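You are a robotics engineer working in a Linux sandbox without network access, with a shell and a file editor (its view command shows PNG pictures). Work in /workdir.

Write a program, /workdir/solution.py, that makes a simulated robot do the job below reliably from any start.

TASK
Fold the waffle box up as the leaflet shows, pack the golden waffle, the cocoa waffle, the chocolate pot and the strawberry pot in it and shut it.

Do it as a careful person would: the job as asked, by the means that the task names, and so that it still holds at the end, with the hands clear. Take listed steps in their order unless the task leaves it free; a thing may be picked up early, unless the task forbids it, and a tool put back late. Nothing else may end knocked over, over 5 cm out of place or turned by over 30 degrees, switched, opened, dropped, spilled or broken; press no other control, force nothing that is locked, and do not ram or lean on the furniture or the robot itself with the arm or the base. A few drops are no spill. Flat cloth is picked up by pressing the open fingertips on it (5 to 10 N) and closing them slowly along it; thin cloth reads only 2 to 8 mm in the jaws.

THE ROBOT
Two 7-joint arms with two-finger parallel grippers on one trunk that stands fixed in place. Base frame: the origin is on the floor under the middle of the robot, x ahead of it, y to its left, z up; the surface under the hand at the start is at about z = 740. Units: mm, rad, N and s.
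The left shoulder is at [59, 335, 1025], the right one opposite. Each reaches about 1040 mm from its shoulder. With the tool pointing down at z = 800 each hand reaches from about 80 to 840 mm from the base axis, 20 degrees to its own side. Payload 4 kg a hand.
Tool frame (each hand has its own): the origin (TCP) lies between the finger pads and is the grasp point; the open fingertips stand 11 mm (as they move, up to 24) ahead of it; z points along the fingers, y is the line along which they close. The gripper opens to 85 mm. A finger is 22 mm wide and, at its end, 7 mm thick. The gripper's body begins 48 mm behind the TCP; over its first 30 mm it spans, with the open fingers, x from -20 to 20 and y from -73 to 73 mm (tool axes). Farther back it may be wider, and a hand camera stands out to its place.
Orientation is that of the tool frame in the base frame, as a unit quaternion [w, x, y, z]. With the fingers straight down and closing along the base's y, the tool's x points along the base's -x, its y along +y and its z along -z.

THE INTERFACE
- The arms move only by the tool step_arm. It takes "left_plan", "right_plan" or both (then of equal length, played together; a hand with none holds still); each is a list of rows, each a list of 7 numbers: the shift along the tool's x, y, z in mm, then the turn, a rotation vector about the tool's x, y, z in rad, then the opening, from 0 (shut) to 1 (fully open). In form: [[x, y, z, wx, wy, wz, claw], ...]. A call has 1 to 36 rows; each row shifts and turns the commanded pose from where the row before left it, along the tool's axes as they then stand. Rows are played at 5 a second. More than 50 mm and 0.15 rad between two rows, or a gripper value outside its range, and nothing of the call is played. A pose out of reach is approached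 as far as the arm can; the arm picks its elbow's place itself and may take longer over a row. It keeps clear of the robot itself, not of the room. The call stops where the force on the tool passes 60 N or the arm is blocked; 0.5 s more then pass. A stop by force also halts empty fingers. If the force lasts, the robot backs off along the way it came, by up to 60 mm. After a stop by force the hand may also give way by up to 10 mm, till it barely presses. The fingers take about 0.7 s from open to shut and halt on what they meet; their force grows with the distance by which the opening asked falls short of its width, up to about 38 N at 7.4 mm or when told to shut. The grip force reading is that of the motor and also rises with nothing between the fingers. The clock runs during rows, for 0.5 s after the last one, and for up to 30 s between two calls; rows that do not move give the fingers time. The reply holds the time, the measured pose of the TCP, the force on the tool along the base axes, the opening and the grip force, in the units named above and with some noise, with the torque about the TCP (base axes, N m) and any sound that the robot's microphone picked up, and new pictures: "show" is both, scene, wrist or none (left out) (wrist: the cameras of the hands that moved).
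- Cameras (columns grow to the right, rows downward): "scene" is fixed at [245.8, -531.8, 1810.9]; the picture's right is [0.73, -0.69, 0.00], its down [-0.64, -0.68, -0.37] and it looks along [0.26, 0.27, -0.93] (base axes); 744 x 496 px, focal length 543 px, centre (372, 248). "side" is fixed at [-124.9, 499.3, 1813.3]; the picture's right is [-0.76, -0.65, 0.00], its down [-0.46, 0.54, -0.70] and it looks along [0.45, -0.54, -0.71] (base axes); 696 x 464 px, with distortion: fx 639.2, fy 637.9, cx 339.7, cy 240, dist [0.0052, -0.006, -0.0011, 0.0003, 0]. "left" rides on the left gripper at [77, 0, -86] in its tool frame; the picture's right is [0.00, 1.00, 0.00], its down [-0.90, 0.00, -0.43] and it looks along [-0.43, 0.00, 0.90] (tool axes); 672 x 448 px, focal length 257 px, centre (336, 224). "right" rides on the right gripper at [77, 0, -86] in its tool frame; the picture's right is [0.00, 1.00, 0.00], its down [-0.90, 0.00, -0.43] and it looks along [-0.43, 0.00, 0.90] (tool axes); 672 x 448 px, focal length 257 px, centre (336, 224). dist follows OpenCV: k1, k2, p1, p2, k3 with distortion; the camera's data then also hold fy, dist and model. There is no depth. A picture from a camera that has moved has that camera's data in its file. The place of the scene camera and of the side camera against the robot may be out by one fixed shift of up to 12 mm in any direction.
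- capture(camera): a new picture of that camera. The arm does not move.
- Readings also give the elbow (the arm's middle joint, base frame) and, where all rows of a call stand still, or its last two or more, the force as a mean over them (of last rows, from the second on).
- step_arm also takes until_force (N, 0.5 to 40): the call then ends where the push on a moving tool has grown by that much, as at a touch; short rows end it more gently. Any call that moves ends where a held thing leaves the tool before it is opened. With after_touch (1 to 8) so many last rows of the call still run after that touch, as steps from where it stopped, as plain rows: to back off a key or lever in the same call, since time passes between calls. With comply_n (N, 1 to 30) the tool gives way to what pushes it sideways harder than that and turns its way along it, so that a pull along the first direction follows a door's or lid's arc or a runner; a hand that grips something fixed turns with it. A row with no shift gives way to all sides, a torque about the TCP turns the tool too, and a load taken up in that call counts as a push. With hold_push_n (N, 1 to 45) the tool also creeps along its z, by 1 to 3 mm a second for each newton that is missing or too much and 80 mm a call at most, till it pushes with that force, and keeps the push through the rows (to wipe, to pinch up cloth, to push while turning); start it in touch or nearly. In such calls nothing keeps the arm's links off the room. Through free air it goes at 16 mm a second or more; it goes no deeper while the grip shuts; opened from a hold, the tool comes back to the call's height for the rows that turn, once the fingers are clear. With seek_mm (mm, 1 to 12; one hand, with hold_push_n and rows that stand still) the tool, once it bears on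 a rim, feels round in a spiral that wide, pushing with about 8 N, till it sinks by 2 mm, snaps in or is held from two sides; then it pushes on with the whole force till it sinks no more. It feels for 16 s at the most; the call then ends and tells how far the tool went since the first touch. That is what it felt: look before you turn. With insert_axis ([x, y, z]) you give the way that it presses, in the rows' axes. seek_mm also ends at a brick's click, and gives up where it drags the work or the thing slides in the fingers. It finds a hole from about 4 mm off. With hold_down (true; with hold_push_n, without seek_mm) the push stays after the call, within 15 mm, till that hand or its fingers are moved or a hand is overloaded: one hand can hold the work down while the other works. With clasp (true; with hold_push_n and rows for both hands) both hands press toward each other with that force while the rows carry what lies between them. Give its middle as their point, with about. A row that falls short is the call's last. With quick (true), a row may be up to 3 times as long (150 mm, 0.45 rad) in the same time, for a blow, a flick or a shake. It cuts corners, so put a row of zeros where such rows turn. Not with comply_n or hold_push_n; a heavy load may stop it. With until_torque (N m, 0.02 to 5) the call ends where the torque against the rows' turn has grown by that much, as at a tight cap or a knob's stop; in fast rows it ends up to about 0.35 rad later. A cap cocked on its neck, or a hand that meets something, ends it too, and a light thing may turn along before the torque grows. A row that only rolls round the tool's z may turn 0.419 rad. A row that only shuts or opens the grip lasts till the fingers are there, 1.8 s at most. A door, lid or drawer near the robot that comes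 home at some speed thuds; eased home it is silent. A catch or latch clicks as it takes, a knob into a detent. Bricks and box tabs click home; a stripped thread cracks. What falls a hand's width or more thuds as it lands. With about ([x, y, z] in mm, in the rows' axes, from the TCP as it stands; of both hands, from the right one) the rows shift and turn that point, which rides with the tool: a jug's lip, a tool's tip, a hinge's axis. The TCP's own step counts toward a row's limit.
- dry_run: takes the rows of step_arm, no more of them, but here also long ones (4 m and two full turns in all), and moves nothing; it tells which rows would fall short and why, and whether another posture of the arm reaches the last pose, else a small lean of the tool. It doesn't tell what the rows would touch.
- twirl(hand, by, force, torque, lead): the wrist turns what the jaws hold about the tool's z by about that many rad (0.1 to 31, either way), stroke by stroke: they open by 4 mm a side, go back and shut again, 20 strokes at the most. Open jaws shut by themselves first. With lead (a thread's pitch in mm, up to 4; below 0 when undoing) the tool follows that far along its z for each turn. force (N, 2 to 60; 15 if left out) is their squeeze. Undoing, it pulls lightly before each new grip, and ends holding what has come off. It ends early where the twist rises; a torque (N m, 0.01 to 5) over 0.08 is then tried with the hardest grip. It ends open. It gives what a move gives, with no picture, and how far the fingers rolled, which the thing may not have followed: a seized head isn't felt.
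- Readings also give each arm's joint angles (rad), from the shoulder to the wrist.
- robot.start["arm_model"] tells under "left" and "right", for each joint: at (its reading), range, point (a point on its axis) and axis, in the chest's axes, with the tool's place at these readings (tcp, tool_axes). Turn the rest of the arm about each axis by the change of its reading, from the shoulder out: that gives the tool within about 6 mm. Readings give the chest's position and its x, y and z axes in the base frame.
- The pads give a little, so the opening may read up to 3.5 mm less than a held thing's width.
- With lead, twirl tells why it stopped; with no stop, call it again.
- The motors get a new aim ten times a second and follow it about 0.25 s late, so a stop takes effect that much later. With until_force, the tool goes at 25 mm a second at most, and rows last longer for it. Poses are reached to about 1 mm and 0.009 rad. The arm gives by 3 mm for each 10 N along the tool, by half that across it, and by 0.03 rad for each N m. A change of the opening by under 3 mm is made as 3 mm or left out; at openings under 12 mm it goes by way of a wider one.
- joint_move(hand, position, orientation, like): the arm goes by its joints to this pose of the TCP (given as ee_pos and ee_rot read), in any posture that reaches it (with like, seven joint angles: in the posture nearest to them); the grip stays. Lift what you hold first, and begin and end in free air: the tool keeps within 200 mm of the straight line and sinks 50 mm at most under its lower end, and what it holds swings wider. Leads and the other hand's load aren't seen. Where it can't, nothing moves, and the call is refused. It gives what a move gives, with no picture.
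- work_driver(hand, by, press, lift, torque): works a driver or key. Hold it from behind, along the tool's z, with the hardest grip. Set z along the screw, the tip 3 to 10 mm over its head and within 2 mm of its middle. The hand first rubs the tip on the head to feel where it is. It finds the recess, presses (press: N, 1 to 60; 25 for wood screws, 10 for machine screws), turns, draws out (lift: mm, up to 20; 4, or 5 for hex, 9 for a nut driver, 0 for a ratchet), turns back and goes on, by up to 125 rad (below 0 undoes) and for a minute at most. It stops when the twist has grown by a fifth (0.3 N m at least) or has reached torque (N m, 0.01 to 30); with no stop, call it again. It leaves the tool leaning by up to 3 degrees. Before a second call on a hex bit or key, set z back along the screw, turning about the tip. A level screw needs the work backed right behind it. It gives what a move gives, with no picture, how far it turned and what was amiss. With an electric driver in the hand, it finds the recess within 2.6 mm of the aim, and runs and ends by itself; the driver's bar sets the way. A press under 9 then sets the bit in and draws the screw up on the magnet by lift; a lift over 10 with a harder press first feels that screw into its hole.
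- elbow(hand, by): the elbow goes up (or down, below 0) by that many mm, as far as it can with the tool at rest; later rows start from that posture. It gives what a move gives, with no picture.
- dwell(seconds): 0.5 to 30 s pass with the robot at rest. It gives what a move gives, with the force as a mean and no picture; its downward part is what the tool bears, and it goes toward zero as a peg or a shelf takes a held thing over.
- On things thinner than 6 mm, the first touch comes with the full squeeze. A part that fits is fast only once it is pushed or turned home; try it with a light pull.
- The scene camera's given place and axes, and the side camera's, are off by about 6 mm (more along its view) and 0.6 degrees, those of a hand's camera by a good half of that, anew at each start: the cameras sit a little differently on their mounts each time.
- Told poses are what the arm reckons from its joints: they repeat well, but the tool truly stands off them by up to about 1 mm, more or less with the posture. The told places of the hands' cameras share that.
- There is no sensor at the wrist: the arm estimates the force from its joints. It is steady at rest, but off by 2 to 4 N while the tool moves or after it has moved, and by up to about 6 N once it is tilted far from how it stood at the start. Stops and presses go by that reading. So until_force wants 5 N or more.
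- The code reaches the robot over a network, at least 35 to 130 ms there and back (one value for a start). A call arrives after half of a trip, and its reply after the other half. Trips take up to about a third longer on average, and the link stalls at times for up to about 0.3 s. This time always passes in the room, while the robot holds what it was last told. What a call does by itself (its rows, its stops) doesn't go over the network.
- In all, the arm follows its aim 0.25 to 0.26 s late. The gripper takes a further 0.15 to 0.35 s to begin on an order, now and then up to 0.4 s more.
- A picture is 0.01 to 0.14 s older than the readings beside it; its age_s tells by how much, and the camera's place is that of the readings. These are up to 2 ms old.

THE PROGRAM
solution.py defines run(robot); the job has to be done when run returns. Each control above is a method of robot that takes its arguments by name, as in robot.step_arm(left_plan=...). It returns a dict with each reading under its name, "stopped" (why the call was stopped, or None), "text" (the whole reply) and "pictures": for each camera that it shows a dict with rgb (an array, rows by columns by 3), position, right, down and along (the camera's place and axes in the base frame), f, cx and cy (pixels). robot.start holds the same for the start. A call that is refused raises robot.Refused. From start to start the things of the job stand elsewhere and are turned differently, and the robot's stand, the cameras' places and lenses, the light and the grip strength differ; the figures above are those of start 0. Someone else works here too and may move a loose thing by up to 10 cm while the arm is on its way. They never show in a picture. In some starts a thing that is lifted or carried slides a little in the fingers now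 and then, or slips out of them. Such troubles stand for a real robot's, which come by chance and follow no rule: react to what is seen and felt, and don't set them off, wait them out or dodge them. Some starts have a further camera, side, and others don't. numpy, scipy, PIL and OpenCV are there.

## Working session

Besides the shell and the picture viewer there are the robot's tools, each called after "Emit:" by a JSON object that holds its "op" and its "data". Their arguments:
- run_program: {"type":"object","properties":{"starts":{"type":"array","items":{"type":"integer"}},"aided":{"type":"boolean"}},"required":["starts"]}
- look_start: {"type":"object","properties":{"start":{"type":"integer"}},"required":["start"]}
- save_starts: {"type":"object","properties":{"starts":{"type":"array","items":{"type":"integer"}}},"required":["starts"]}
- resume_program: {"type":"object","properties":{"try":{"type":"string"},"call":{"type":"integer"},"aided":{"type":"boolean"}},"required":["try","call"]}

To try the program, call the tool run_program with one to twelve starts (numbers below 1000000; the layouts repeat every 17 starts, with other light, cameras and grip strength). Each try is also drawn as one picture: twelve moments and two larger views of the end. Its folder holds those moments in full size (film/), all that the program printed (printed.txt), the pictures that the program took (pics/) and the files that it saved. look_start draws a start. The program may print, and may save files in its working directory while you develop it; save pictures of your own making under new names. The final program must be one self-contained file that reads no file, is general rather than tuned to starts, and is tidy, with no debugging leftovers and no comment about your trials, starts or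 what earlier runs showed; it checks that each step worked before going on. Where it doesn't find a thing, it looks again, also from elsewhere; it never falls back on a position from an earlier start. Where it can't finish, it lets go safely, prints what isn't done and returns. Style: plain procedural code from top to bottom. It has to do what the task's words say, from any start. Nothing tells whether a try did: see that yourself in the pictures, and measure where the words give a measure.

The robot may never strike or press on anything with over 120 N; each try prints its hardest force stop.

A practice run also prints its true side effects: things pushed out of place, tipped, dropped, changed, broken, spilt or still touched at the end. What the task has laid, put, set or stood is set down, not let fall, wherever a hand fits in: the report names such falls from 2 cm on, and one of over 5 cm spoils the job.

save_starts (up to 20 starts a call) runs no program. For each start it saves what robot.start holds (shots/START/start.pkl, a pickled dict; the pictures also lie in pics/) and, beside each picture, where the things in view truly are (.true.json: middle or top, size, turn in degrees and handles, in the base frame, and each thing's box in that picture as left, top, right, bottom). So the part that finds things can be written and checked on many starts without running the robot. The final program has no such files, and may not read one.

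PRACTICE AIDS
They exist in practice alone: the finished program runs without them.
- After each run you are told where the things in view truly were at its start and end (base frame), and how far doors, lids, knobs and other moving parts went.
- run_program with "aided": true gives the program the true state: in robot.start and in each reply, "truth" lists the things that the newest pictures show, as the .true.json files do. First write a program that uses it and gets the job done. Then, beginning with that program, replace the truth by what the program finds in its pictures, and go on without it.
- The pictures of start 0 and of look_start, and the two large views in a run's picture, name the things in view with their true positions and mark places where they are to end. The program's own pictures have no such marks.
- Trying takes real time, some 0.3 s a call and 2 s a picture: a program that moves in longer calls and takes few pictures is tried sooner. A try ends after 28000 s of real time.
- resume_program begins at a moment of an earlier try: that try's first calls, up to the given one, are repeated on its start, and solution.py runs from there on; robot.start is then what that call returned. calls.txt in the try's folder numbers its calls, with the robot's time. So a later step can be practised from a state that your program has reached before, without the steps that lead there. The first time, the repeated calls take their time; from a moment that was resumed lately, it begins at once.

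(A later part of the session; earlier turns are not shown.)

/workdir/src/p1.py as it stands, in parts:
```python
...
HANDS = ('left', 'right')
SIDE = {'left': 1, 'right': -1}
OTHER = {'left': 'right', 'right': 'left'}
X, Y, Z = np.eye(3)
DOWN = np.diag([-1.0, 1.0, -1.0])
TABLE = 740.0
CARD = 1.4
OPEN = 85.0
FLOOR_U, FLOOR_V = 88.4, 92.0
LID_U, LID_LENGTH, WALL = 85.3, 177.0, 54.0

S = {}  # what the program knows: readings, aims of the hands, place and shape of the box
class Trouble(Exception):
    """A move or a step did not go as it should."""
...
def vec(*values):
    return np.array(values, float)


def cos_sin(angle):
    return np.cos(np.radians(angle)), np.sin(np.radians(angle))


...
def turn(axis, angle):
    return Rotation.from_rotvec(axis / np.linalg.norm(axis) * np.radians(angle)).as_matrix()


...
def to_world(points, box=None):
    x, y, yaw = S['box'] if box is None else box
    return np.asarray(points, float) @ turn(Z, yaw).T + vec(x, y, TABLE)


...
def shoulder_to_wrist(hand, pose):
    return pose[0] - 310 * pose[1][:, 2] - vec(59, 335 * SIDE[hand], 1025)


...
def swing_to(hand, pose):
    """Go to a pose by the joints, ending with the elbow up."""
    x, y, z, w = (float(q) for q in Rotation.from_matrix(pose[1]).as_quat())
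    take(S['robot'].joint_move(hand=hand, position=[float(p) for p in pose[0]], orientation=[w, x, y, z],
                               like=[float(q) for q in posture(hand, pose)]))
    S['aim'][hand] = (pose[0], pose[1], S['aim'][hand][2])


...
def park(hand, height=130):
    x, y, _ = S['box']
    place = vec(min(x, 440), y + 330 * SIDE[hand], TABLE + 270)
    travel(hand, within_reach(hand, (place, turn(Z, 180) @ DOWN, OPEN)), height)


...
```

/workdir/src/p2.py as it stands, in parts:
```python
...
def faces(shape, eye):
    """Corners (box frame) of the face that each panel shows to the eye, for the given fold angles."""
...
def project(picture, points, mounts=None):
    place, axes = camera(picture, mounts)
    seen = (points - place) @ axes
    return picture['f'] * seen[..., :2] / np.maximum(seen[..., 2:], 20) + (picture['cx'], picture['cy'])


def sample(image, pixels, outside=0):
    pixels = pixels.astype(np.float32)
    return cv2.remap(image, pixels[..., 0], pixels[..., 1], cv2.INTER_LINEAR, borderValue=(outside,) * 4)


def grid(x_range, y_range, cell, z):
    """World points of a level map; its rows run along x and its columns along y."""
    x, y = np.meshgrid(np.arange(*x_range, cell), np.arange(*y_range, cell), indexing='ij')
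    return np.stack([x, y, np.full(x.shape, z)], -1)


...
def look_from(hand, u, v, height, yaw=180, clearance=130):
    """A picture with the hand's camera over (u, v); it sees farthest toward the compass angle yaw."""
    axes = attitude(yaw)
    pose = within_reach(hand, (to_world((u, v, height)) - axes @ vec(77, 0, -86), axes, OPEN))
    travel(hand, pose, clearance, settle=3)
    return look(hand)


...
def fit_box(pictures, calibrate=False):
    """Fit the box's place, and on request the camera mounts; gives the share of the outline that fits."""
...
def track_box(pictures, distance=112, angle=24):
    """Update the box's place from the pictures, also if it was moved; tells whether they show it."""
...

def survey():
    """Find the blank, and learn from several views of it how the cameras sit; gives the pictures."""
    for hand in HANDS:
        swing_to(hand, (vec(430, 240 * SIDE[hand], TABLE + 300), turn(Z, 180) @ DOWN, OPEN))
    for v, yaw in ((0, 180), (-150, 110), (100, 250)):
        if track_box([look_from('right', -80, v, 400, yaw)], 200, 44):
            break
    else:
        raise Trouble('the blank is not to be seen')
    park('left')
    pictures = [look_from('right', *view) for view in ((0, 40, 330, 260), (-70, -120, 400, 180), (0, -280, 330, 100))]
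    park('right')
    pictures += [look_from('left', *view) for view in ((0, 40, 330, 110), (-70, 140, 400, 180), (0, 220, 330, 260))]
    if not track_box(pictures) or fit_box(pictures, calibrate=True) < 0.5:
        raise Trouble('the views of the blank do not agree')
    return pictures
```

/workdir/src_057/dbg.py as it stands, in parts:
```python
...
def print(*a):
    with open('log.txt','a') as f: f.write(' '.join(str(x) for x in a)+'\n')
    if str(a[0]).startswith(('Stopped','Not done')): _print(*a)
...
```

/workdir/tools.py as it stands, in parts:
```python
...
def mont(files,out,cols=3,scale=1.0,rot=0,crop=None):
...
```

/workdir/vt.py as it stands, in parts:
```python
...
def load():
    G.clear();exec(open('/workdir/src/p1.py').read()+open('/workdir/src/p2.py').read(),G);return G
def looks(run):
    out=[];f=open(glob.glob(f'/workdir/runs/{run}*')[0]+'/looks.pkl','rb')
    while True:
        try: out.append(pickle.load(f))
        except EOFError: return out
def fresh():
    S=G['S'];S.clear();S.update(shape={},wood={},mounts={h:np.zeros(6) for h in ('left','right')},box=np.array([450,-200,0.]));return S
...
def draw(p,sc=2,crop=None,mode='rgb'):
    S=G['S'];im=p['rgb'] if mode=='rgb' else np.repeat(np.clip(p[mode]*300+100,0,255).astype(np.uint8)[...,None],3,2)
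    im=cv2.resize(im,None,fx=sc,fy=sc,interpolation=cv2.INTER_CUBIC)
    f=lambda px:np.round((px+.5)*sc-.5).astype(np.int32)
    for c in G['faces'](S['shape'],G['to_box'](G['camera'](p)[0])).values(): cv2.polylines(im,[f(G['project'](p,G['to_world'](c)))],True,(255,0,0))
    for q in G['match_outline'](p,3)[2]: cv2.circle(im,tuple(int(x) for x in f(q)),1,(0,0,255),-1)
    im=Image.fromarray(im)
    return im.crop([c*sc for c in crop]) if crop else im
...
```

```bash
cd /workdir && for s in 102 104 107 108 111 112 117 118; do echo $s $(grep -E 'capt' runs/058_start$s/log.txt | head -7 | sed 's/.*miss//' | tr '\n' '|'); grep -A3 mounts runs/058_start$s/log.txt | grep -v '^#' | tr -d '\n' | sed 's/  */ /g' | cut -c1-330; echo; done
cat > t5.py <<'E'
from vt import *
G=load()
ims=[]
for run in ('058_start104','058_start112'):
    L=looks(run);S=fresh();P=[G['develop'](l['hand'],l['pic']) for l in L]
    print(S['wood'])
    S['box']=L[2]['true'].copy()
    for p in P[:7]:
        S['box']=L[2]['true'].copy();print(round(G['fit_box']([p]),2),S['box']-L[2]['true'],end=' | ')
    S['box']=L[2]['true'].copy()
    ims+=[draw(p,1) for p in P[1:7]]
mont(ims,'v/a.png',3,0.8)
E
python3 t5.py
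```

```text
102 -55.1,120.9,-4.5| 0.3,-0.4,-0.3| 0.2,-0.4,-0.3| -0.0,-0.3,0.1| 0.2,-0.5,-0.4| 0.1,-0.5,-0.4| 0.2,-0.5,-0.4|
mounts {'left': array([ 2.3375357 , 2.62160194, -1.74712231, 0.4916783 , 0.09993544, -0.29703142]), 'right': array([ 4.17309367, 1.64977325, 5.16853054, -0.11148132, -0.45539184, -0.53276721])} box [ 503.19734409 -319.47164443 4.49006506] true [ 505. -321. 4.4454214]

104 -42.2,-16.9,28.5| -7.2,-0.9,0.9| -7.2,-1.0,0.9| -7.3,-0.8,1.0| -7.3,-0.9,0.9| -7.2,-1.0,0.9| -7.3,-1.1,0.7|

107 39.8,27.2,8.1| -3.0,4.9,0.1| -2.9,4.8,0.0| -2.7,4.6,-0.0| -3.1,4.9,0.0| -3.0,4.8,0.0| -3.1,4.9,0.0|
mounts {'left': array([ 0.47339205, 0.33167265, -0.09359358, 0.01681565, 0.17267196, -0.02219339]), 'right': array([0.42731752, 1.46842677, 1.32679996, 0.39805332, 0.14760479, 0.21534464])} box [ 409.11416542 -226.11345932 -8.19702018] true [ 410.2 -227.2 -8.13010235]

108 37.0,25.8,19.8| -5.0,-4.5,-0.0| -5.1,-4.6,-0.1| -5.2,-4.6,0.2| -5.0,-4.4,-0.0| -5.1,-4.6,-0.1| -5.0,-4.4,-0.0|

111 85.2,-125.0,-1.9| -2.2,2.9,-0.2| -2.3,2.9,-0.2| -2.3,2.9,-0.3| -2.2,2.8,-0.2| -2.3,2.9,-0.2| -2.2,2.9,-0.1|
mounts {'left': array([ 1.57674815, -2.50771179, 3.95911648, -0.38243 , 0.63020377, 0.2125217 ]), 'right': array([ 4.99926477, -2.11323567, 5.37273186, -0.01308908, -0.24242882, -0.35389589])} box [363.98227627 -73.5848595 1.93564835] true [364.8 -75. 1.90313194]

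112 -30.0,-56.2,23.8| -6.0,0.4,0.3| -6.0,0.4,0.3| -5.8,0.2,0.1| -5.9,0.4,0.4| -6.0,0.4,0.3| -5.9,0.4,0.4|

117 -30.3,11.0,9.1| 1.0,1.5,-0.2| 1.1,1.5,-0.2| 1.2,1.5,-0.3| 1.0,1.5,-0.2| 1.1,1.5,-0.2| 1.2,1.5,-0.1|
mounts {'left': array([-1.93861175, -1.35364801, 1.10931154, 0.0726358 , 0.22627344, -0.44470644]), 'right': array([ 1.11974331, -2.55888415, 4.21633184, -0.32826159, 0.23807691, -0.43190371])} box [ 480.91782653 -209.85590597 -8.75891137] true [ 480.4 -211. -9.0711303]

118 -49.4,4.9,-17.3| -2.2,-0.6,0.2| -2.1,-0.4,0.2| -2.3,-0.4,0.5| -2.2,-0.7,0.2| -2.1,-0.4,0.2| -2.2,-0.7,0.2|
mounts {'left': array([-1.95630731, 1.97576266, 5.96318301, 0.04342202, 0.23048998, 0.29246894]), 'right': array([ 3.60075445, -0.08372325, -3.186332 , -0.00523116, -0.48138664, -0.16505065])} box [ 499.61936431 -204.65079926 17.509737 ] true [ 499.4 -204.8 17.38181169]

{'right': np.float32(-0.40577418), 'left': np.float32(-0.50162566)}
0.61 [-7.16 -0.98  0.85] | 0.5 [-3.89 -4.89  0.82] | 0.6 [-5.6   4.18  0.35] | 0.54 [-0.27  4.43  0.78] | 0.73 [ 1.36 -0.67 -0.44] | 0.78 [3.67 1.61 0.05] | 0.5 [ 0.69  5.42 -0.08] | {'right': np.float32(-0.52599764), 'left': np.float32(-0.5590944)}
0.85 [-5.97  0.38  0.32] | 0.63 [-4.23 -2.99  0.02] | 0.95 [-4.62  3.07  0.27] | 0.65 [-1.6   2.17  0.51] | 0.69 [ 0.88 -3.29 -0.28] | 0.81 [ 8.17 -0.5   0.1 ] | 0.49 [ 3.08  7.88 -0.01] | 
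```

View /workdir/v/a.png

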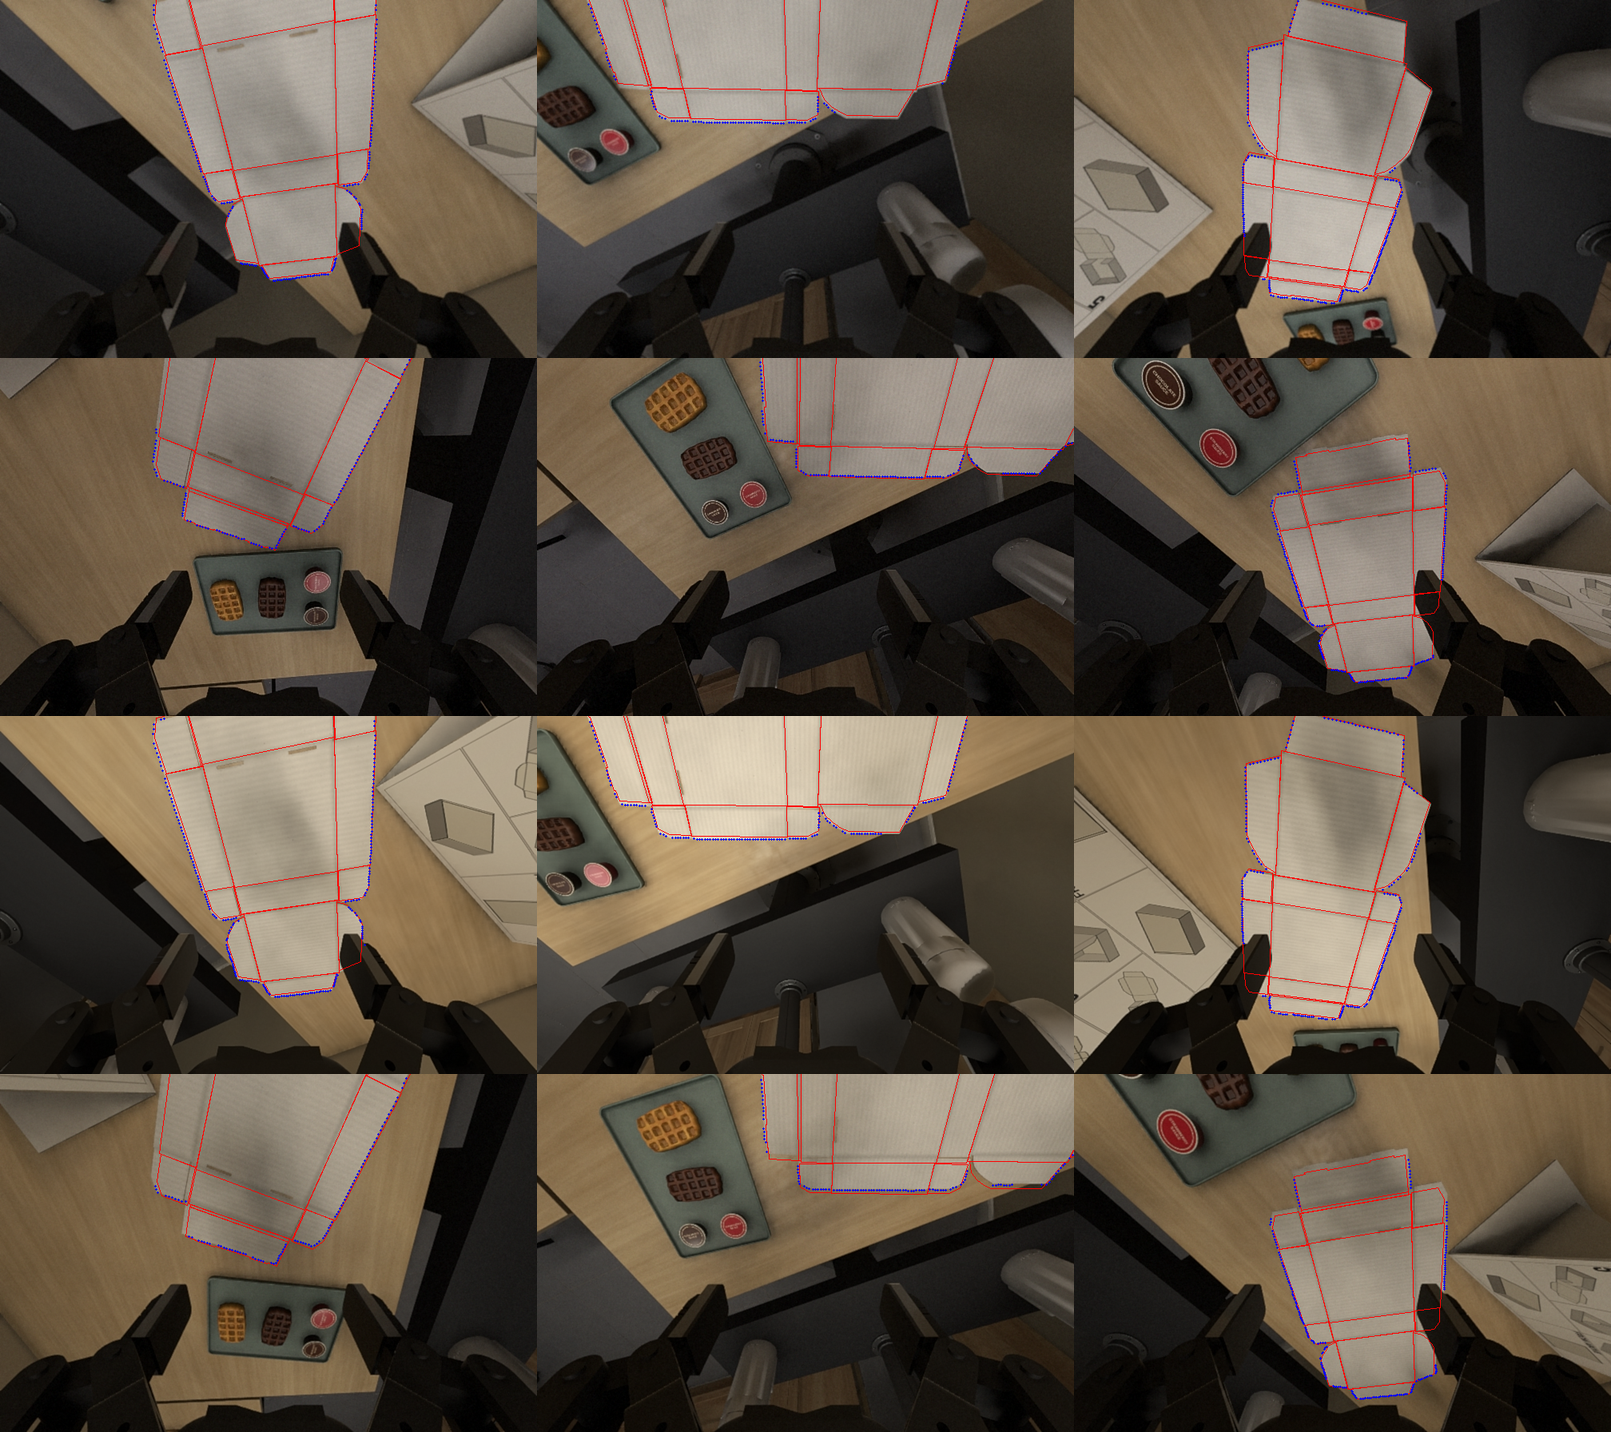

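```bash
cd /workdir && cat > t5.py <<'E'
from vt import *
import collections
G=load()
R=collections.defaultdict(list)
for s in (102,104,107,108,111,112,117,118):
    L=looks(f'058_start{s}');S=fresh();P=[G['develop'](l['hand'],l['pic']) for l in L][:7]
    T=G['S'];true=L[5]['true'].copy()
    S['box']=L[2]['box'].copy();sh=G['fit_box'](P,True)
    print(s,round(sh,2),S['box']-true,[round(G['match_outline'](p,3)[0].shape[0]/G['match_outline'](p,3)[3],2) for p in P])
    for p in P:
        pts,n,found,_=G['match_outline'](p,3)
        r=((found-G['project'](p,G['to_world'](pts)))*n).sum(1)
        # mm per px
        J=np.stack([G['project'](p,G['to_world'](pts+e))-G['project'](p,G['to_world'](pts)) for e in np.eye(3)[:2]],-1)
        g=np.linalg.norm(np.einsum('ni,nij->nj',n,J),axis=1)
        for q,x in zip(pts,r/g):
            u,v=q[:2]
            k=('side' if abs(u)>141 else 'earU%+d'%np.sign(v) if abs(u)>139.9 else 'earV%+d'%np.sign(v) if abs(abs(v)-149)<.01 else 'wingU' if abs(abs(u)-131.2)<.01 else 'flapV' if v<-368.5 else 'flapU' if v<-323 else 'wingB' if v<-299 else 'wingC' if v<-150 else 'tab' if v>204 else 'iwV' if v>202.5 else 'iwU' if v>151 else 'other')
            R[k+('' if 'V' in k or k=='tab' else '%+d'%np.sign(u))].append(x)
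for k in sorted(R): print(k,len(R[k]),round(np.median(R[k]),2),round(np.std(R[k]),2))
E
python3 t5.py
```

```text
102 0.92 [-1.97  1.61  0.09] [np.float64(1.0), np.float64(0.99), np.float64(1.0), np.float64(0.96), np.float64(0.99), np.float64(1.0), np.float64(0.99)]
104 0.86 [0.09 0.8  0.05] [np.float64(0.8), np.float64(0.86), np.float64(0.76), np.float64(0.86), np.float64(0.99), np.float64(0.93), np.float64(0.94)]
107 0.99 [-1.12  0.84 -0.04] [np.float64(0.99), np.float64(0.97), np.float64(1.0), np.float64(1.0), np.float64(1.0), np.float64(1.0), np.float64(1.0)]
108 0.96 [-0.08 -0.12  0.07] [np.float64(0.98), np.float64(0.97), np.float64(0.95), np.float64(0.96), np.float64(1.0), np.float64(0.98), np.float64(0.96)]
111 0.97 [-0.85  1.35  0.06] [np.float64(1.0), np.float64(0.97), np.float64(1.0), np.float64(0.98), np.float64(0.98), np.float64(1.0), np.float64(0.99)]
112 0.95 [-0.34 -0.4  -0.5 ] [np.float64(0.94), np.float64(0.99), np.float64(0.95), np.float64(0.98), np.float64(0.98), np.float64(1.0), np.float64(0.96)]
117 0.93 [0.59 1.17 0.31] [np.float64(1.0), np.float64(0.98), np.float64(1.0), np.float64(0.97), np.float64(0.99), np.float64(0.98), np.float64(0.93)]
118 0.95 [0.24 0.39 0.27] [np.float64(0.98), np.float64(0.97), np.float64(1.0), np.float64(0.97), np.float64(0.99), np.float64(0.99), np.float64(0.97)]
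earU+1+1 136 0.52 0.38
earU+1-1 392 0.29 0.49
earU-1+1 112 0.76 0.29
earU-1-1 351 0.49 0.45
earV+1 524 0.03 1.32
earV-1 361 -0.17 1.53
flapU+1 233 0.44 0.65
flapU-1 269 0.15 0.63
flapV 761 -0.09 0.98
iwU+1 243 0.52 0.45
iwU-1 420 0.16 0.46
iwV 621 -0.13 1.09
other+1 98 0.58 0.68
other-1 312 -0.01 0.8
side+1 793 0.64 0.6
side-1 1955 0.14 0.43
tab 366 -0.07 1.16
wingB+1 206 -0.1 1.02
wingB-1 412 0.01 1.24
wingC+1 132 0.66 0.87
wingC-1 341 0.98 1.08
wingU+1 258 0.52 0.86
wingU-1 711 0.11 0.42
```

```bash
cd /workdir && python3 - <<'E'
p=open('src/p2.py').read()
old=p[p.index('def survey('):]
new='''def survey():
    """Find the blank, learn from several views of it how the cameras sit, and map the table."""
    for hand in HANDS:
        swing_to(hand, (vec(430, 240 * SIDE[hand], TABLE + 300), turn(Z, 180) @ DOWN, OPEN))
    for v, yaw in ((0, 180), (-150, 110), (100, 250)):
        if not track_box([look_from('right', 110, v, 400, yaw)], 200, 44):
            continue
        park('left')
        pictures = [look_from('right', *view) for view in ((0, 40, 330, 260), (70, -120, 370, 180), (0, -280, 330, 100))]
        park('right')
        pictures += [look_from('left', *view) for view in ((0, 40, 330, 110), (70, 140, 370, 180), (0, 200, 330, 260))]
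        if fit_box(pictures, calibrate=True) > 0.7:
            return map_table(pictures)
        S['mounts'] = {hand: np.zeros(6) for hand in HANDS}
        park('left')
    raise Trouble('the blank is not to be seen clearly')


# ---------------------------------------------------------------- room on the table

def map_table(pictures):
    """Map how far each spot is from the table's near edge and from whatever stands on the table."""
    points = grid((0, 1000), (-1000, 600), MAP_CELL, TABLE)
    free = np.zeros(points.shape[:2], np.uint8)
    for picture in pictures:
        wood = (np.abs(picture['blue']) < 0.15) & (np.abs(picture['green']) < 0.08) & (picture['light'] > -0.9)
        free |= sample(wood.astype(np.float32), project(picture, points)) > 0.9
    beside_box = np.abs(points[0, :, 1] - S['box'][1]) < 400
    edge = np.argmax(free[:, beside_box].mean(1) > 0.4)
    blank = np.zeros_like(free)
    for corners in faces({}, Z).values():
        cv2.fillPoly(blank, [np.round(map_cells(to_world(corners))).astype(np.int32)], 1)
    free = cv2.morphologyEx(free | cv2.dilate(blank, np.ones((3, 3))), cv2.MORPH_CLOSE, np.ones((5, 5)))
    free[:edge] = 0
    S['room'] = MAP_CELL * (cv2.distanceTransform(free, cv2.DIST_L2, 5) - cv2.distanceTransform(1 - free, cv2.DIST_L2, 5))
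    S['home'] = S['box']


def map_cells(points):
    return (points[..., 1::-1] + (1000, 0)) / MAP_CELL


def margins(places, spots, wrists):
    """For each place (x, y, yaw) of the box, the least that is to spare in room and in reach.

    spots are (u, v, the free distance wanted there); wrists are (hand, u, v, height).
    """
    c, s = cos_sin(places[:, 2:])

    def laid(u, v):
        return np.stack([places[:, :1] + c * u - s * v, places[:, 1:2] + s * u + c * v], -1)
    u, v, wanted = vec(*spots).T
    spare = (sample(S['room'], map_cells(laid(u, v))) - wanted).min(1)
    for hand, u, v, height in wrists:
        level = np.linalg.norm(laid(u, v)[:, 0] - SHOULDER[hand][:2], axis=1)
        arm = np.hypot(level, TABLE + height - SHOULDER[hand][2])
        spare = np.minimum(spare, np.minimum(arm - 245, 722 - arm))
    return spare


def best_place(spots, wrists):
    """Where the box should lie for the next steps; it stays where it is if that will do."""
    x, y, _ = S['home']
    places = np.stack(np.meshgrid(np.arange(x - 120, x + 121, 6), np.arange(y - 84, y + 160, 6),
                                  np.arange(-18, 19, 3)), -1).reshape(-1, 3)
    places = np.vstack([S['box'], places])
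    effort = np.linalg.norm((places - S['box']) * (1, 1, 3), axis=1)
    score = np.minimum(margins(places, spots, wrists), 22) - 0.01 * effort - 0.1 * np.abs(places[:, 2])
    score[0] += 8
    return places[np.argmax(score)]
'''
p=p.replace(old,new)
open('src/p2.py','w').write(p)
p=open('src/p1.py').read()
p=p.replace("X, Y, Z = np.eye(3)\n","X, Y, Z = np.eye(3)\nSHOULDER = {hand: np.array([59.0, 335.0 * SIDE[hand], 1025.0]) for hand in HANDS}\n").replace("- vec(59, 335 * SIDE[hand], 1025)","- SHOULDER[hand]").replace("OPEN = 85.0\n","OPEN = 85.0\nMAP_CELL = 4\n")
open('src/p1.py','w').write(p)
E
cat > t6.py <<'E'
from vt import *
G=load()
exec(open('needs.py').read())
ims=[]
for run in sys.argv[1:]:
    L=looks(run);S=fresh();P=[G['develop'](l['hand'],l['pic']) for l in L][:7]
    S['box']=L[2]['box'].copy();sh=G['fit_box'](P[1:],True);G['map_table'](P[1:])
    im=np.dstack([np.clip(S['room']*3+60,0,255)*(S['room']>0)]*3).astype(np.uint8)
    def dr(col):
        for c in G['faces']({},G['Z']).values(): cv2.polylines(im,[np.round(G['map_cells'](G['to_world'](c))).astype(np.int32)],True,col)
    dr((255,0,0));o=[run[-3:],S['box'].round()]
    o+=[[round(float(G['margins'](S['box'][None],*N)[0])) for N in SIDE_NEEDS.values()]]
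    for N,col in ((FRONT_NEEDS,(0,160,0)),(LID_NEEDS,(0,0,255)),(PACK_NEEDS,None)):
        t=time.time();S['box']=G['best_place'](*N);o+=[S['box'].round(),round(float(G['margins'](S['box'][None],*N)[0]))]
        if col: dr(col)
    print(*o)
    ims.append(Image.fromarray(im[::-1,::-1]))
mont(ims,'v/a.png',4,1)
E
cat > needs.py <<'E'
SIDE_NEEDS={'far':([(141,-5,28)],[('right',150,-90,320),('left',0,217,290)]),
 'near':([(-141,-5,24)],[('left',-150,85,320),('right',0,-222,295)])}
LID=[(131,-205,5),(131,-300,5),(70,-369,5)]
FRONT_NEEDS=([(141,-5,28),(-141,-5,24),(125,-135,40),(0,205,30),(-85,205,8),(85,205,8),*LID],
  [('right',150,-90,320),('left',-150,85,320),('right',-122,-195,340),('left',122,200,410),('right',0,-222,295)])
LID_NEEDS=([(131,-255,30),(-131,-255,24),(0,-369,26),(0,130,15),(-88,92,10),(88,92,10),*LID],
  [('right',-145,-340,320),('right',145,-340,390),('left',-36,2,265),('left',50,-34,410),('left',0,118,393)])
PACK_NEEDS=([(-70,0,0),(0,130,15),(-88,92,10),(88,92,10),*LID],
  [('left',50,-34,410),('left',0,118,393),('right',0,-150,330)])
E
python3 t6.py 058_start{102,104,107,108,111,112,117,118}
```

```text
102 [ 503. -319.    4.] [44, 72] [ 473. -295.    0.] 23 [ 413. -187.    3.] 24 [ 413. -187.    3.] 24
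104 [ 492. -182.  -28.] [37, 46] [ 486. -236.    0.] 24 [ 474. -134.    0.] 23 [ 474. -134.    0.] 25
107 [ 409. -226.   -8.] [42, 49] [ 397. -268.    0.] 12 [ 373. -214.    0.] 22 [ 373. -214.    0.] 23
108 [ 413. -226.  -20.] [111, 52] [ 431. -226.    0.] 25 [ 401. -196.    0.] 23 [ 401. -196.    0.] 23
111 [364. -74.   2.] [106, 3] [418. -92.  18.] 13 [430. -20.   6.] 22 [430. -20.   6.] 24
112 [ 480. -144.  -25.] [-1, 82] [ 456. -138.    0.] 22 [ 456. -138.    0.] 35 [ 456. -138.    0.] 35
117 [ 481. -210.   -9.] [44, 69] [ 439. -246.    0.] 23 [ 427. -174.    0.] 24 [ 427. -174.    0.] 26
118 [ 500. -205.   18.] [104, 95] [ 500. -205.    0.] 30 [ 452. -157.    0.] 24 [ 452. -157.    0.] 24
```

View /workdir/v/a.png

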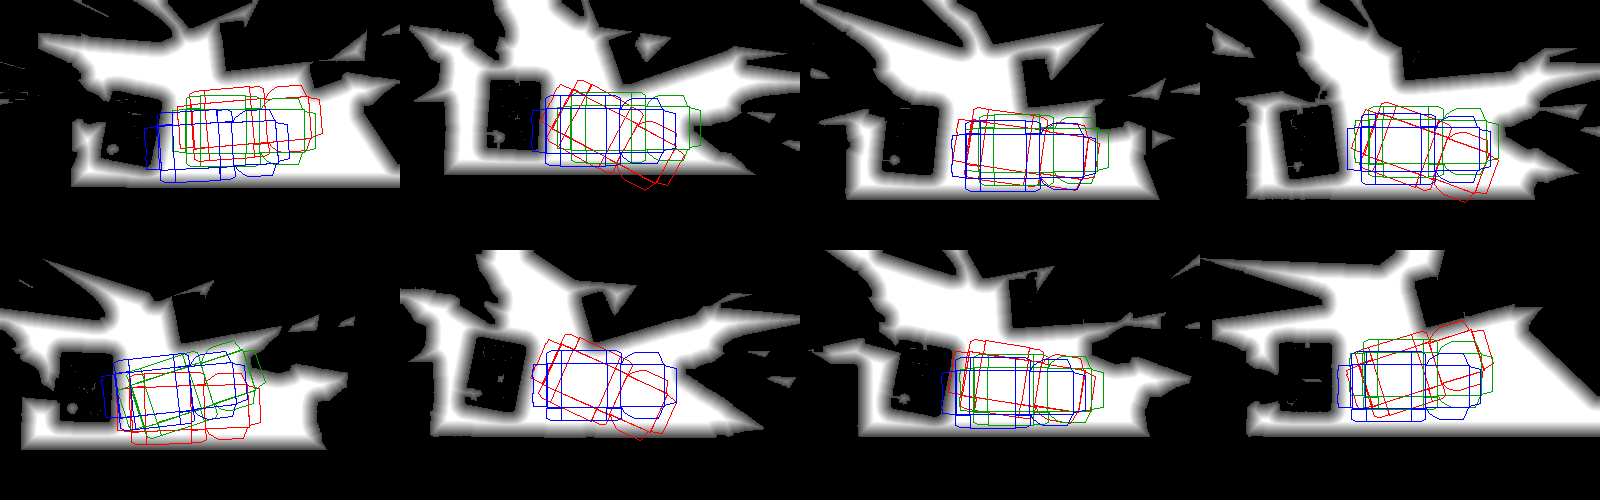

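```bash
cd /workdir && cat > t7.py <<'E'
from vt import *
G=load()
ims=[]
for s in (102,107,111,117):
    L=looks(f'058_start{s}')
    ims+=[Image.fromarray(l['pic']['rgb']) for l in L[7:]]
mont(ims,'v/a.png',5,0.48)
E
python3 t7.py
```

```text
(no output)
```

View /workdir/v/a.png

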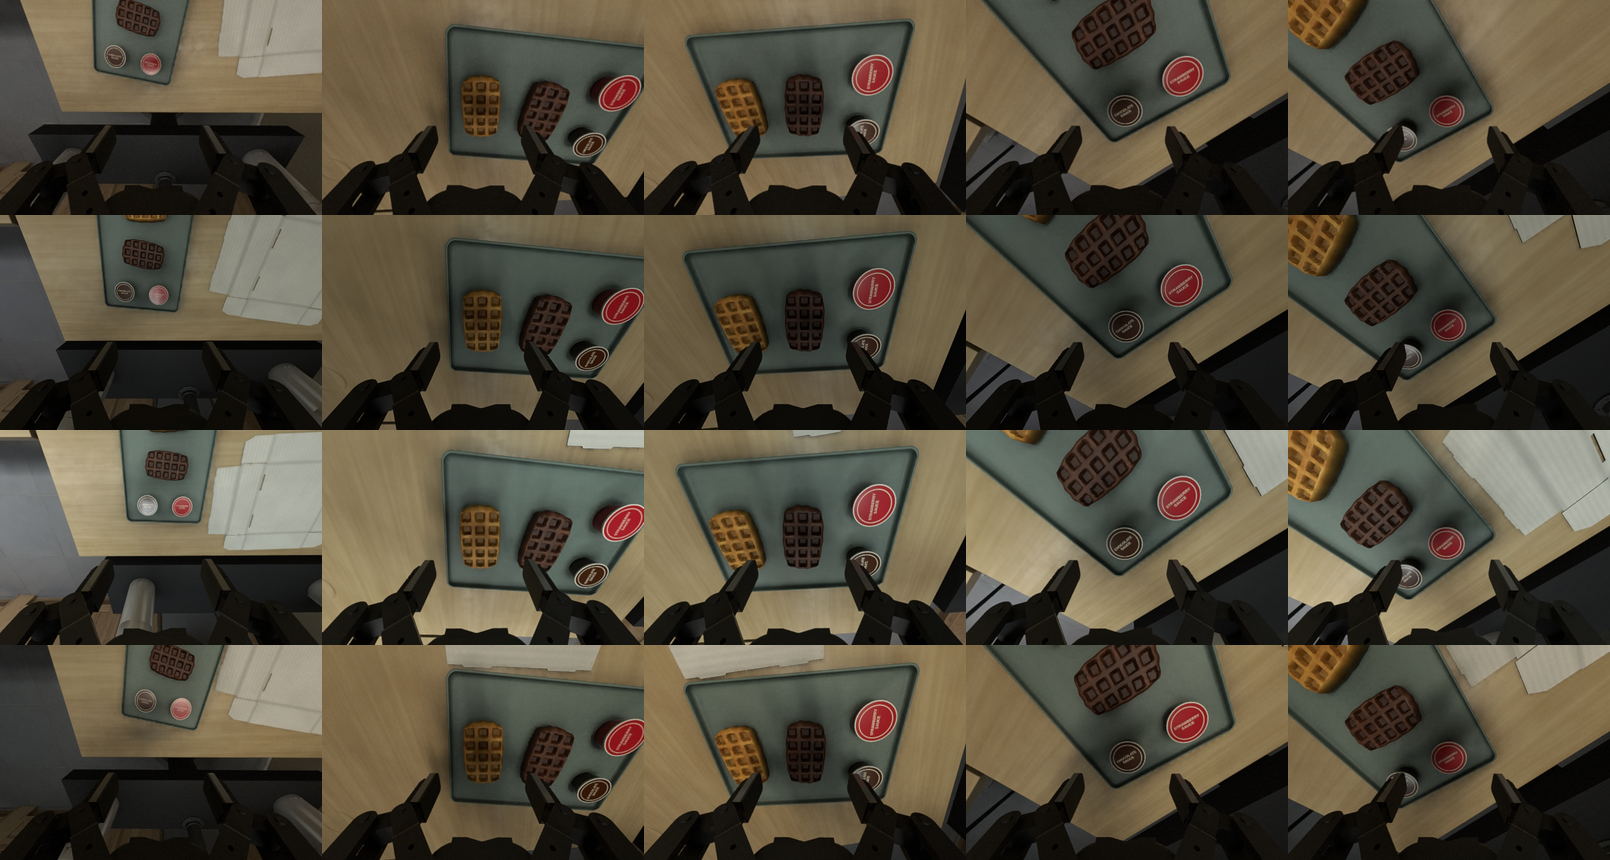

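```bash
cd /workdir && cat >> src/p2.py <<'E'


# ---------------------------------------------------------------- finding the food

def oval(yaw, length, width, cell):
    """A mask of a waffle's shape, with its length along yaw, on a map of 140 mm square."""
    x, y = np.moveaxis(grid((-70, 71), (-70, 71), cell, 0) @ turn(Z, yaw), -1, 0)[:2]
    return (np.abs(2 * x / length) ** 3 + np.abs(2 * y / width) ** 3 < 1).astype(np.float32)


def see_waffle(name, picture, points, cell):
    """Middle and direction of the patch of the waffle's colour, and how well it has its shape."""
    light, blue, green = (sample(picture[tone], project(picture, points)) for tone in ('light', 'blue', 'green'))
    golden = (blue < -0.3) & (light > -1.5)
    patch = (green < -0.06) & (green > -0.6) & (golden if 'golden' in name else ~golden & (light < -0.6))
    patch = cv2.morphologyEx(patch.astype(np.float32), cv2.MORPH_CLOSE, np.ones((int(9 / cell) | 1,) * 2))
    fits = []
    for yaw in range(0, 180, 10):
        inside, around = oval(yaw, 94, 54, cell), oval(yaw, 130, 90, cell) - oval(yaw, 104, 66, cell)
        scores = cv2.filter2D(patch, -1, inside / inside.sum() - 0.5 * around / around.sum(), borderType=cv2.BORDER_CONSTANT)
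        fits.append((scores.max(), yaw, points.reshape(-1, 3)[scores.argmax()]))
    score, yaw, middle = max(fits, key=lambda fit: fit[0])
    for _ in range(3 if score > 0.3 else 0):
        own = points[(patch > 0) & (np.abs((points - middle) @ turn(Z, yaw)) < (58, 36, 1)).all(-1)]
        middle, spread = own.mean(0), np.cov(own[:, :2].T)
        yaw = np.degrees(np.arctan2(2 * spread[0, 1], spread[0, 0] - spread[1, 1])) / 2 % 180
    return middle, yaw, score / 0.65


def see_pot(name, picture, points, cell):
    """Middle of the rings on the pot's foil, and how plain they are."""
    light, green = (sample(picture[tone], project(picture, points)) for tone in ('light', 'green'))
    slope = cv2.Sobel(light, -1, 0, 1) + 1j * cv2.Sobel(light, -1, 1, 0)
    edges = slope ** 2 / (np.abs(slope) ** 2 + (0.25 * cell) ** 2)
    offsets = grid((-28, 29), (-28, 29), cell, 0) @ (1, 1j, 0)
    ring = (np.abs(offsets) > 17) & (np.abs(offsets) < 26)
    rays = np.exp(2j * np.angle(offsets)) * ring / ring.sum()
    scores = cv2.filter2D(edges.real, -1, rays.real) + cv2.filter2D(edges.imag, -1, rays.imag)
    red = cv2.blur(green, (int(24 / cell) | 1,) * 2) < -0.33
    scores = cv2.GaussianBlur(scores, (0, 0), 1 / cell) * (red == ('strawberry' in name))
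    return points.reshape(-1, 3)[scores.argmax()], 0, scores.max() / 0.35


def see_food(name, picture, around, reach, foot):
    """Place (x, y) and direction of a piece of food within reach of a point, or None."""
    cell = 1 if reach < 100 else 2
    x, y = np.round(around[:2])
    see, level = (see_waffle, 11) if 'waffle' in name else (see_pot, 23)
    middle, yaw, plainness = see(name, picture, grid((x - reach, x + reach), (y - reach, y + reach), cell, foot + level), cell)
    S['plain'] = plainness
    return (middle[:2], yaw) if plainness > 1 else None
E
cat > t7.py <<'E'
from vt import *
G=load()
N=('golden waffle','cocoa waffle','chocolate pot','strawberry pot')
for run in sys.argv[1:]:
    L=looks(run);S=fresh();P=[G['develop'](l['hand'],l['pic']) for l in L]
    n=sum(l['step'].startswith('find') for l in L)
    S['box']=L[2]['true'].copy();G['fit_box'](P[1:n],True)
    for l,p in zip(L,P):
        if not(l['step'].startswith(('food','pack')) or (l['hand']=='left' and l['step'].startswith('find'))): continue
        o=f"{run[-3:]} {l['n']:3d} z{l['tool'][0][2]-740:.0f}"
        for name in N:
            t=l['T'].get(name)
            if not t: continue
            c=np.array(t['centre']);px=G['project'](p,c)
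            near=np.linalg.norm(c[:2]-l['tool'][0][:2])<10
            if l['tool'][0][2]<880 and not near: continue
            vis=20<px[0]<650 and 20<px[1]<400
            t0=time.time();r=G['see_food'](name,p,c if near else l['tool'][0],80 if near else 340,t['foot_top_z'][0])
            o+=f" | {name[:3]}{'' if vis else '(hid)'} {S['plain']:.2f} "+('-' if r is None else f"{(r[0]-c[:2]).round(1)}"+(f" {(r[1]-t['yaw']+90)%180-90:.0f}" if 'waffle' in name else ''))
        print(o)
print(time.time()-t0)
E
python3 t7.py 058_start{102,111,117} 056
```

```text
102  14 z244 | gol 1.23 [ 1.3 -8.1] -11 | coc 1.28 [5.2 3.6] -13 | cho 1.68 [-1. -6.] | str 0.97 -
102  16 z314 | gol(hid) 0.38 - | coc 1.48 [-2.7 -0.9] -0 | cho 1.86 [-2. -5.] | str 1.64 [ 0. -2.]
102  18 z244 | gol(hid) 0.00 - | coc(hid) 0.26 - | cho(hid) 0.80 - | str(hid) -0.00 -
102  20 z244 | gol(hid) 0.35 - | coc 1.47 [-2.   1.2] -0 | cho 1.74 [-2.  0.] | str 1.46 [-2.  1.]
102  22 z85 | gol 1.50 [0.1 0.5] 0
102  24 z86 | coc 1.49 [-0.3  0.6] -0
102  26 z86 | cho 2.31 [1. 0.]
102  28 z85 | str 2.27 [0. 1.]
111  14 z244 | gol 1.54 [-2.2 -2.3] -5 | coc 0.98 - | cho 1.40 [ 2. -3.] | str 1.51 [-1. -3.]
111  16 z314 | gol(hid) 0.02 - | coc(hid) 0.49 - | cho 1.43 [-3. -3.] | str 0.00 -
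111  18 z244 | gol(hid) 0.14 - | coc(hid) 0.30 - | cho(hid) 1.32 [ -2. -88.] | str 1.42 [-1. -2.]
111  20 z244 | gol(hid) 0.23 - | coc 1.46 [-0.3  0.5] -0 | cho 1.30 [0. 0.] | str 1.81 [1. 2.]
111  22 z84 | gol 1.52 [ 0.9 -0.3] 0
111  24 z85 | coc 1.51 [0.8 0.4] -0
111  26 z85 | cho 2.37 [ 1. -1.]
111  28 z85 | str 2.29 [ 1. -1.]
117  14 z244 | gol 1.23 [-6.2 -6.4] 9 | coc 1.48 [-1.3 -0.8] 3 | cho 1.81 [-1. -6.] | str 1.40 [ 2. -3.]
117  16 z314 | gol(hid) 0.87 - | coc 1.46 [-2.2  0.8] 0 | cho 1.79 [-1. -2.] | str 1.84 [ 0. -1.]
117  18 z244 | gol(hid) 0.67 - | coc(hid) 0.89 - | cho(hid) 1.10 [ 76. -89.] | str 1.93 [1. 0.]
117  20 z244 | gol(hid) 0.75 - | coc 1.46 [-1.2  2.2] 2 | cho 1.41 [-1.  0.] | str 1.05 [-4.  5.]
117  22 z85 | gol 1.51 [ 1.3 -0.2] 1
117  24 z85 | coc 1.50 [0.5 0.7] 1
117  26 z86 | cho 2.33 [2. 0.]
117  28 z86 | str 2.24 [2. 0.]
056   3 z300 | gol(hid) 0.50 - | coc 1.48 [-0.3 -0.2] 0 | cho 1.47 [0. 0.] | str 1.67 [1. 3.]
056  17 z241 | gol 1.51 [ 0.  -3.1] -2 | coc 1.50 [ 0.5 -2.7] 2 | cho 1.50 [ 3. -7.] | str 0.00 -
056  20 z211 | gol 0.21 - | coc 1.45 [-0.3 -2.5] 0 | cho 1.79 [ 2. -4.] | str 1.74 [ 3. -5.]
056 161 z241 | gol(hid) 1.31 [-6.8 -2.4] -8 | coc 1.50 [-0.8 -2.7] -1 | cho 1.34 [ 3. -5.] | str 1.80 [ 0. -4.]
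056 164 z230 | gol 1.49 [-0.5 -0.4] 0 | coc 1.47 [-0.2  0.1] -1 | cho 1.91 [4. 0.] | str 1.97 [3. 1.]
056 166 z143 | gol 1.51 [-0.2  0.4] -0 | coc 1.50 [-0.5  1.1] 2 | cho 1.88 [2. 0.] | str 1.92 [3. 1.]
056 173 z190 | gol 1.52 [0.4 0.1] 2 | coc 1.50 [-0.7 -3.3] -1 | cho 1.89 [ 1. -5.] | str 1.39 [ 2. -4.]
056 176 z230 | gol 1.36 [ 2.3 10.2] 4 | coc 1.49 [-0.1  0.2] -0 | cho 1.77 [4. 0.] | str 1.98 [3. 1.]
056 178 z144 | gol(hid) 0.21 - | coc 1.50 [-0.5  0.7] -0 | cho 1.75 [ 1. -3.] | str 1.61 [2. 0.]
056 185 z190 | gol 1.51 [0.6 0.4] 2 | coc 1.49 [-0.  -0.5] 0 | cho 1.86 [ 1. -5.] | str 1.33 [ 2. -4.]
056 188 z231 | gol 1.29 [-1.6 21.7] -19 | coc 1.51 [-0.1 -3.7] 4 | cho 1.77 [4. 1.] | str 1.98 [3. 0.]
056 190 z146 | gol(hid) 0.21 - | coc(hid) 0.47 - | cho 2.27 [1. 0.] | str 1.61 [2. 3.]
056 197 z192 | gol 1.51 [0.7 0.5] 2 | coc 1.50 [-0.1 -0.3] 0 | cho 1.28 [1. 3.] | str 1.35 [ 3. -6.]
056 200 z230 | gol 1.26 [ 2.  17.3] -7 | coc 1.51 [-0.  -4.2] 5 | cho 1.84 [3. 3.] | str 1.91 [3. 2.]
056 202 z147 | gol(hid) 0.17 - | coc(hid) 1.04 [-15.1   5.9] 35 | cho(hid) 1.04 [-229.  253.] | str 2.01 [1. 0.]
056 209 z192 | gol 1.51 [0.8 0.5] 2 | coc 1.49 [ 0.1 -0.5] 0 | cho 1.34 [0. 1.] | str 1.35 [0. 1.]
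0.01638960838317871
```

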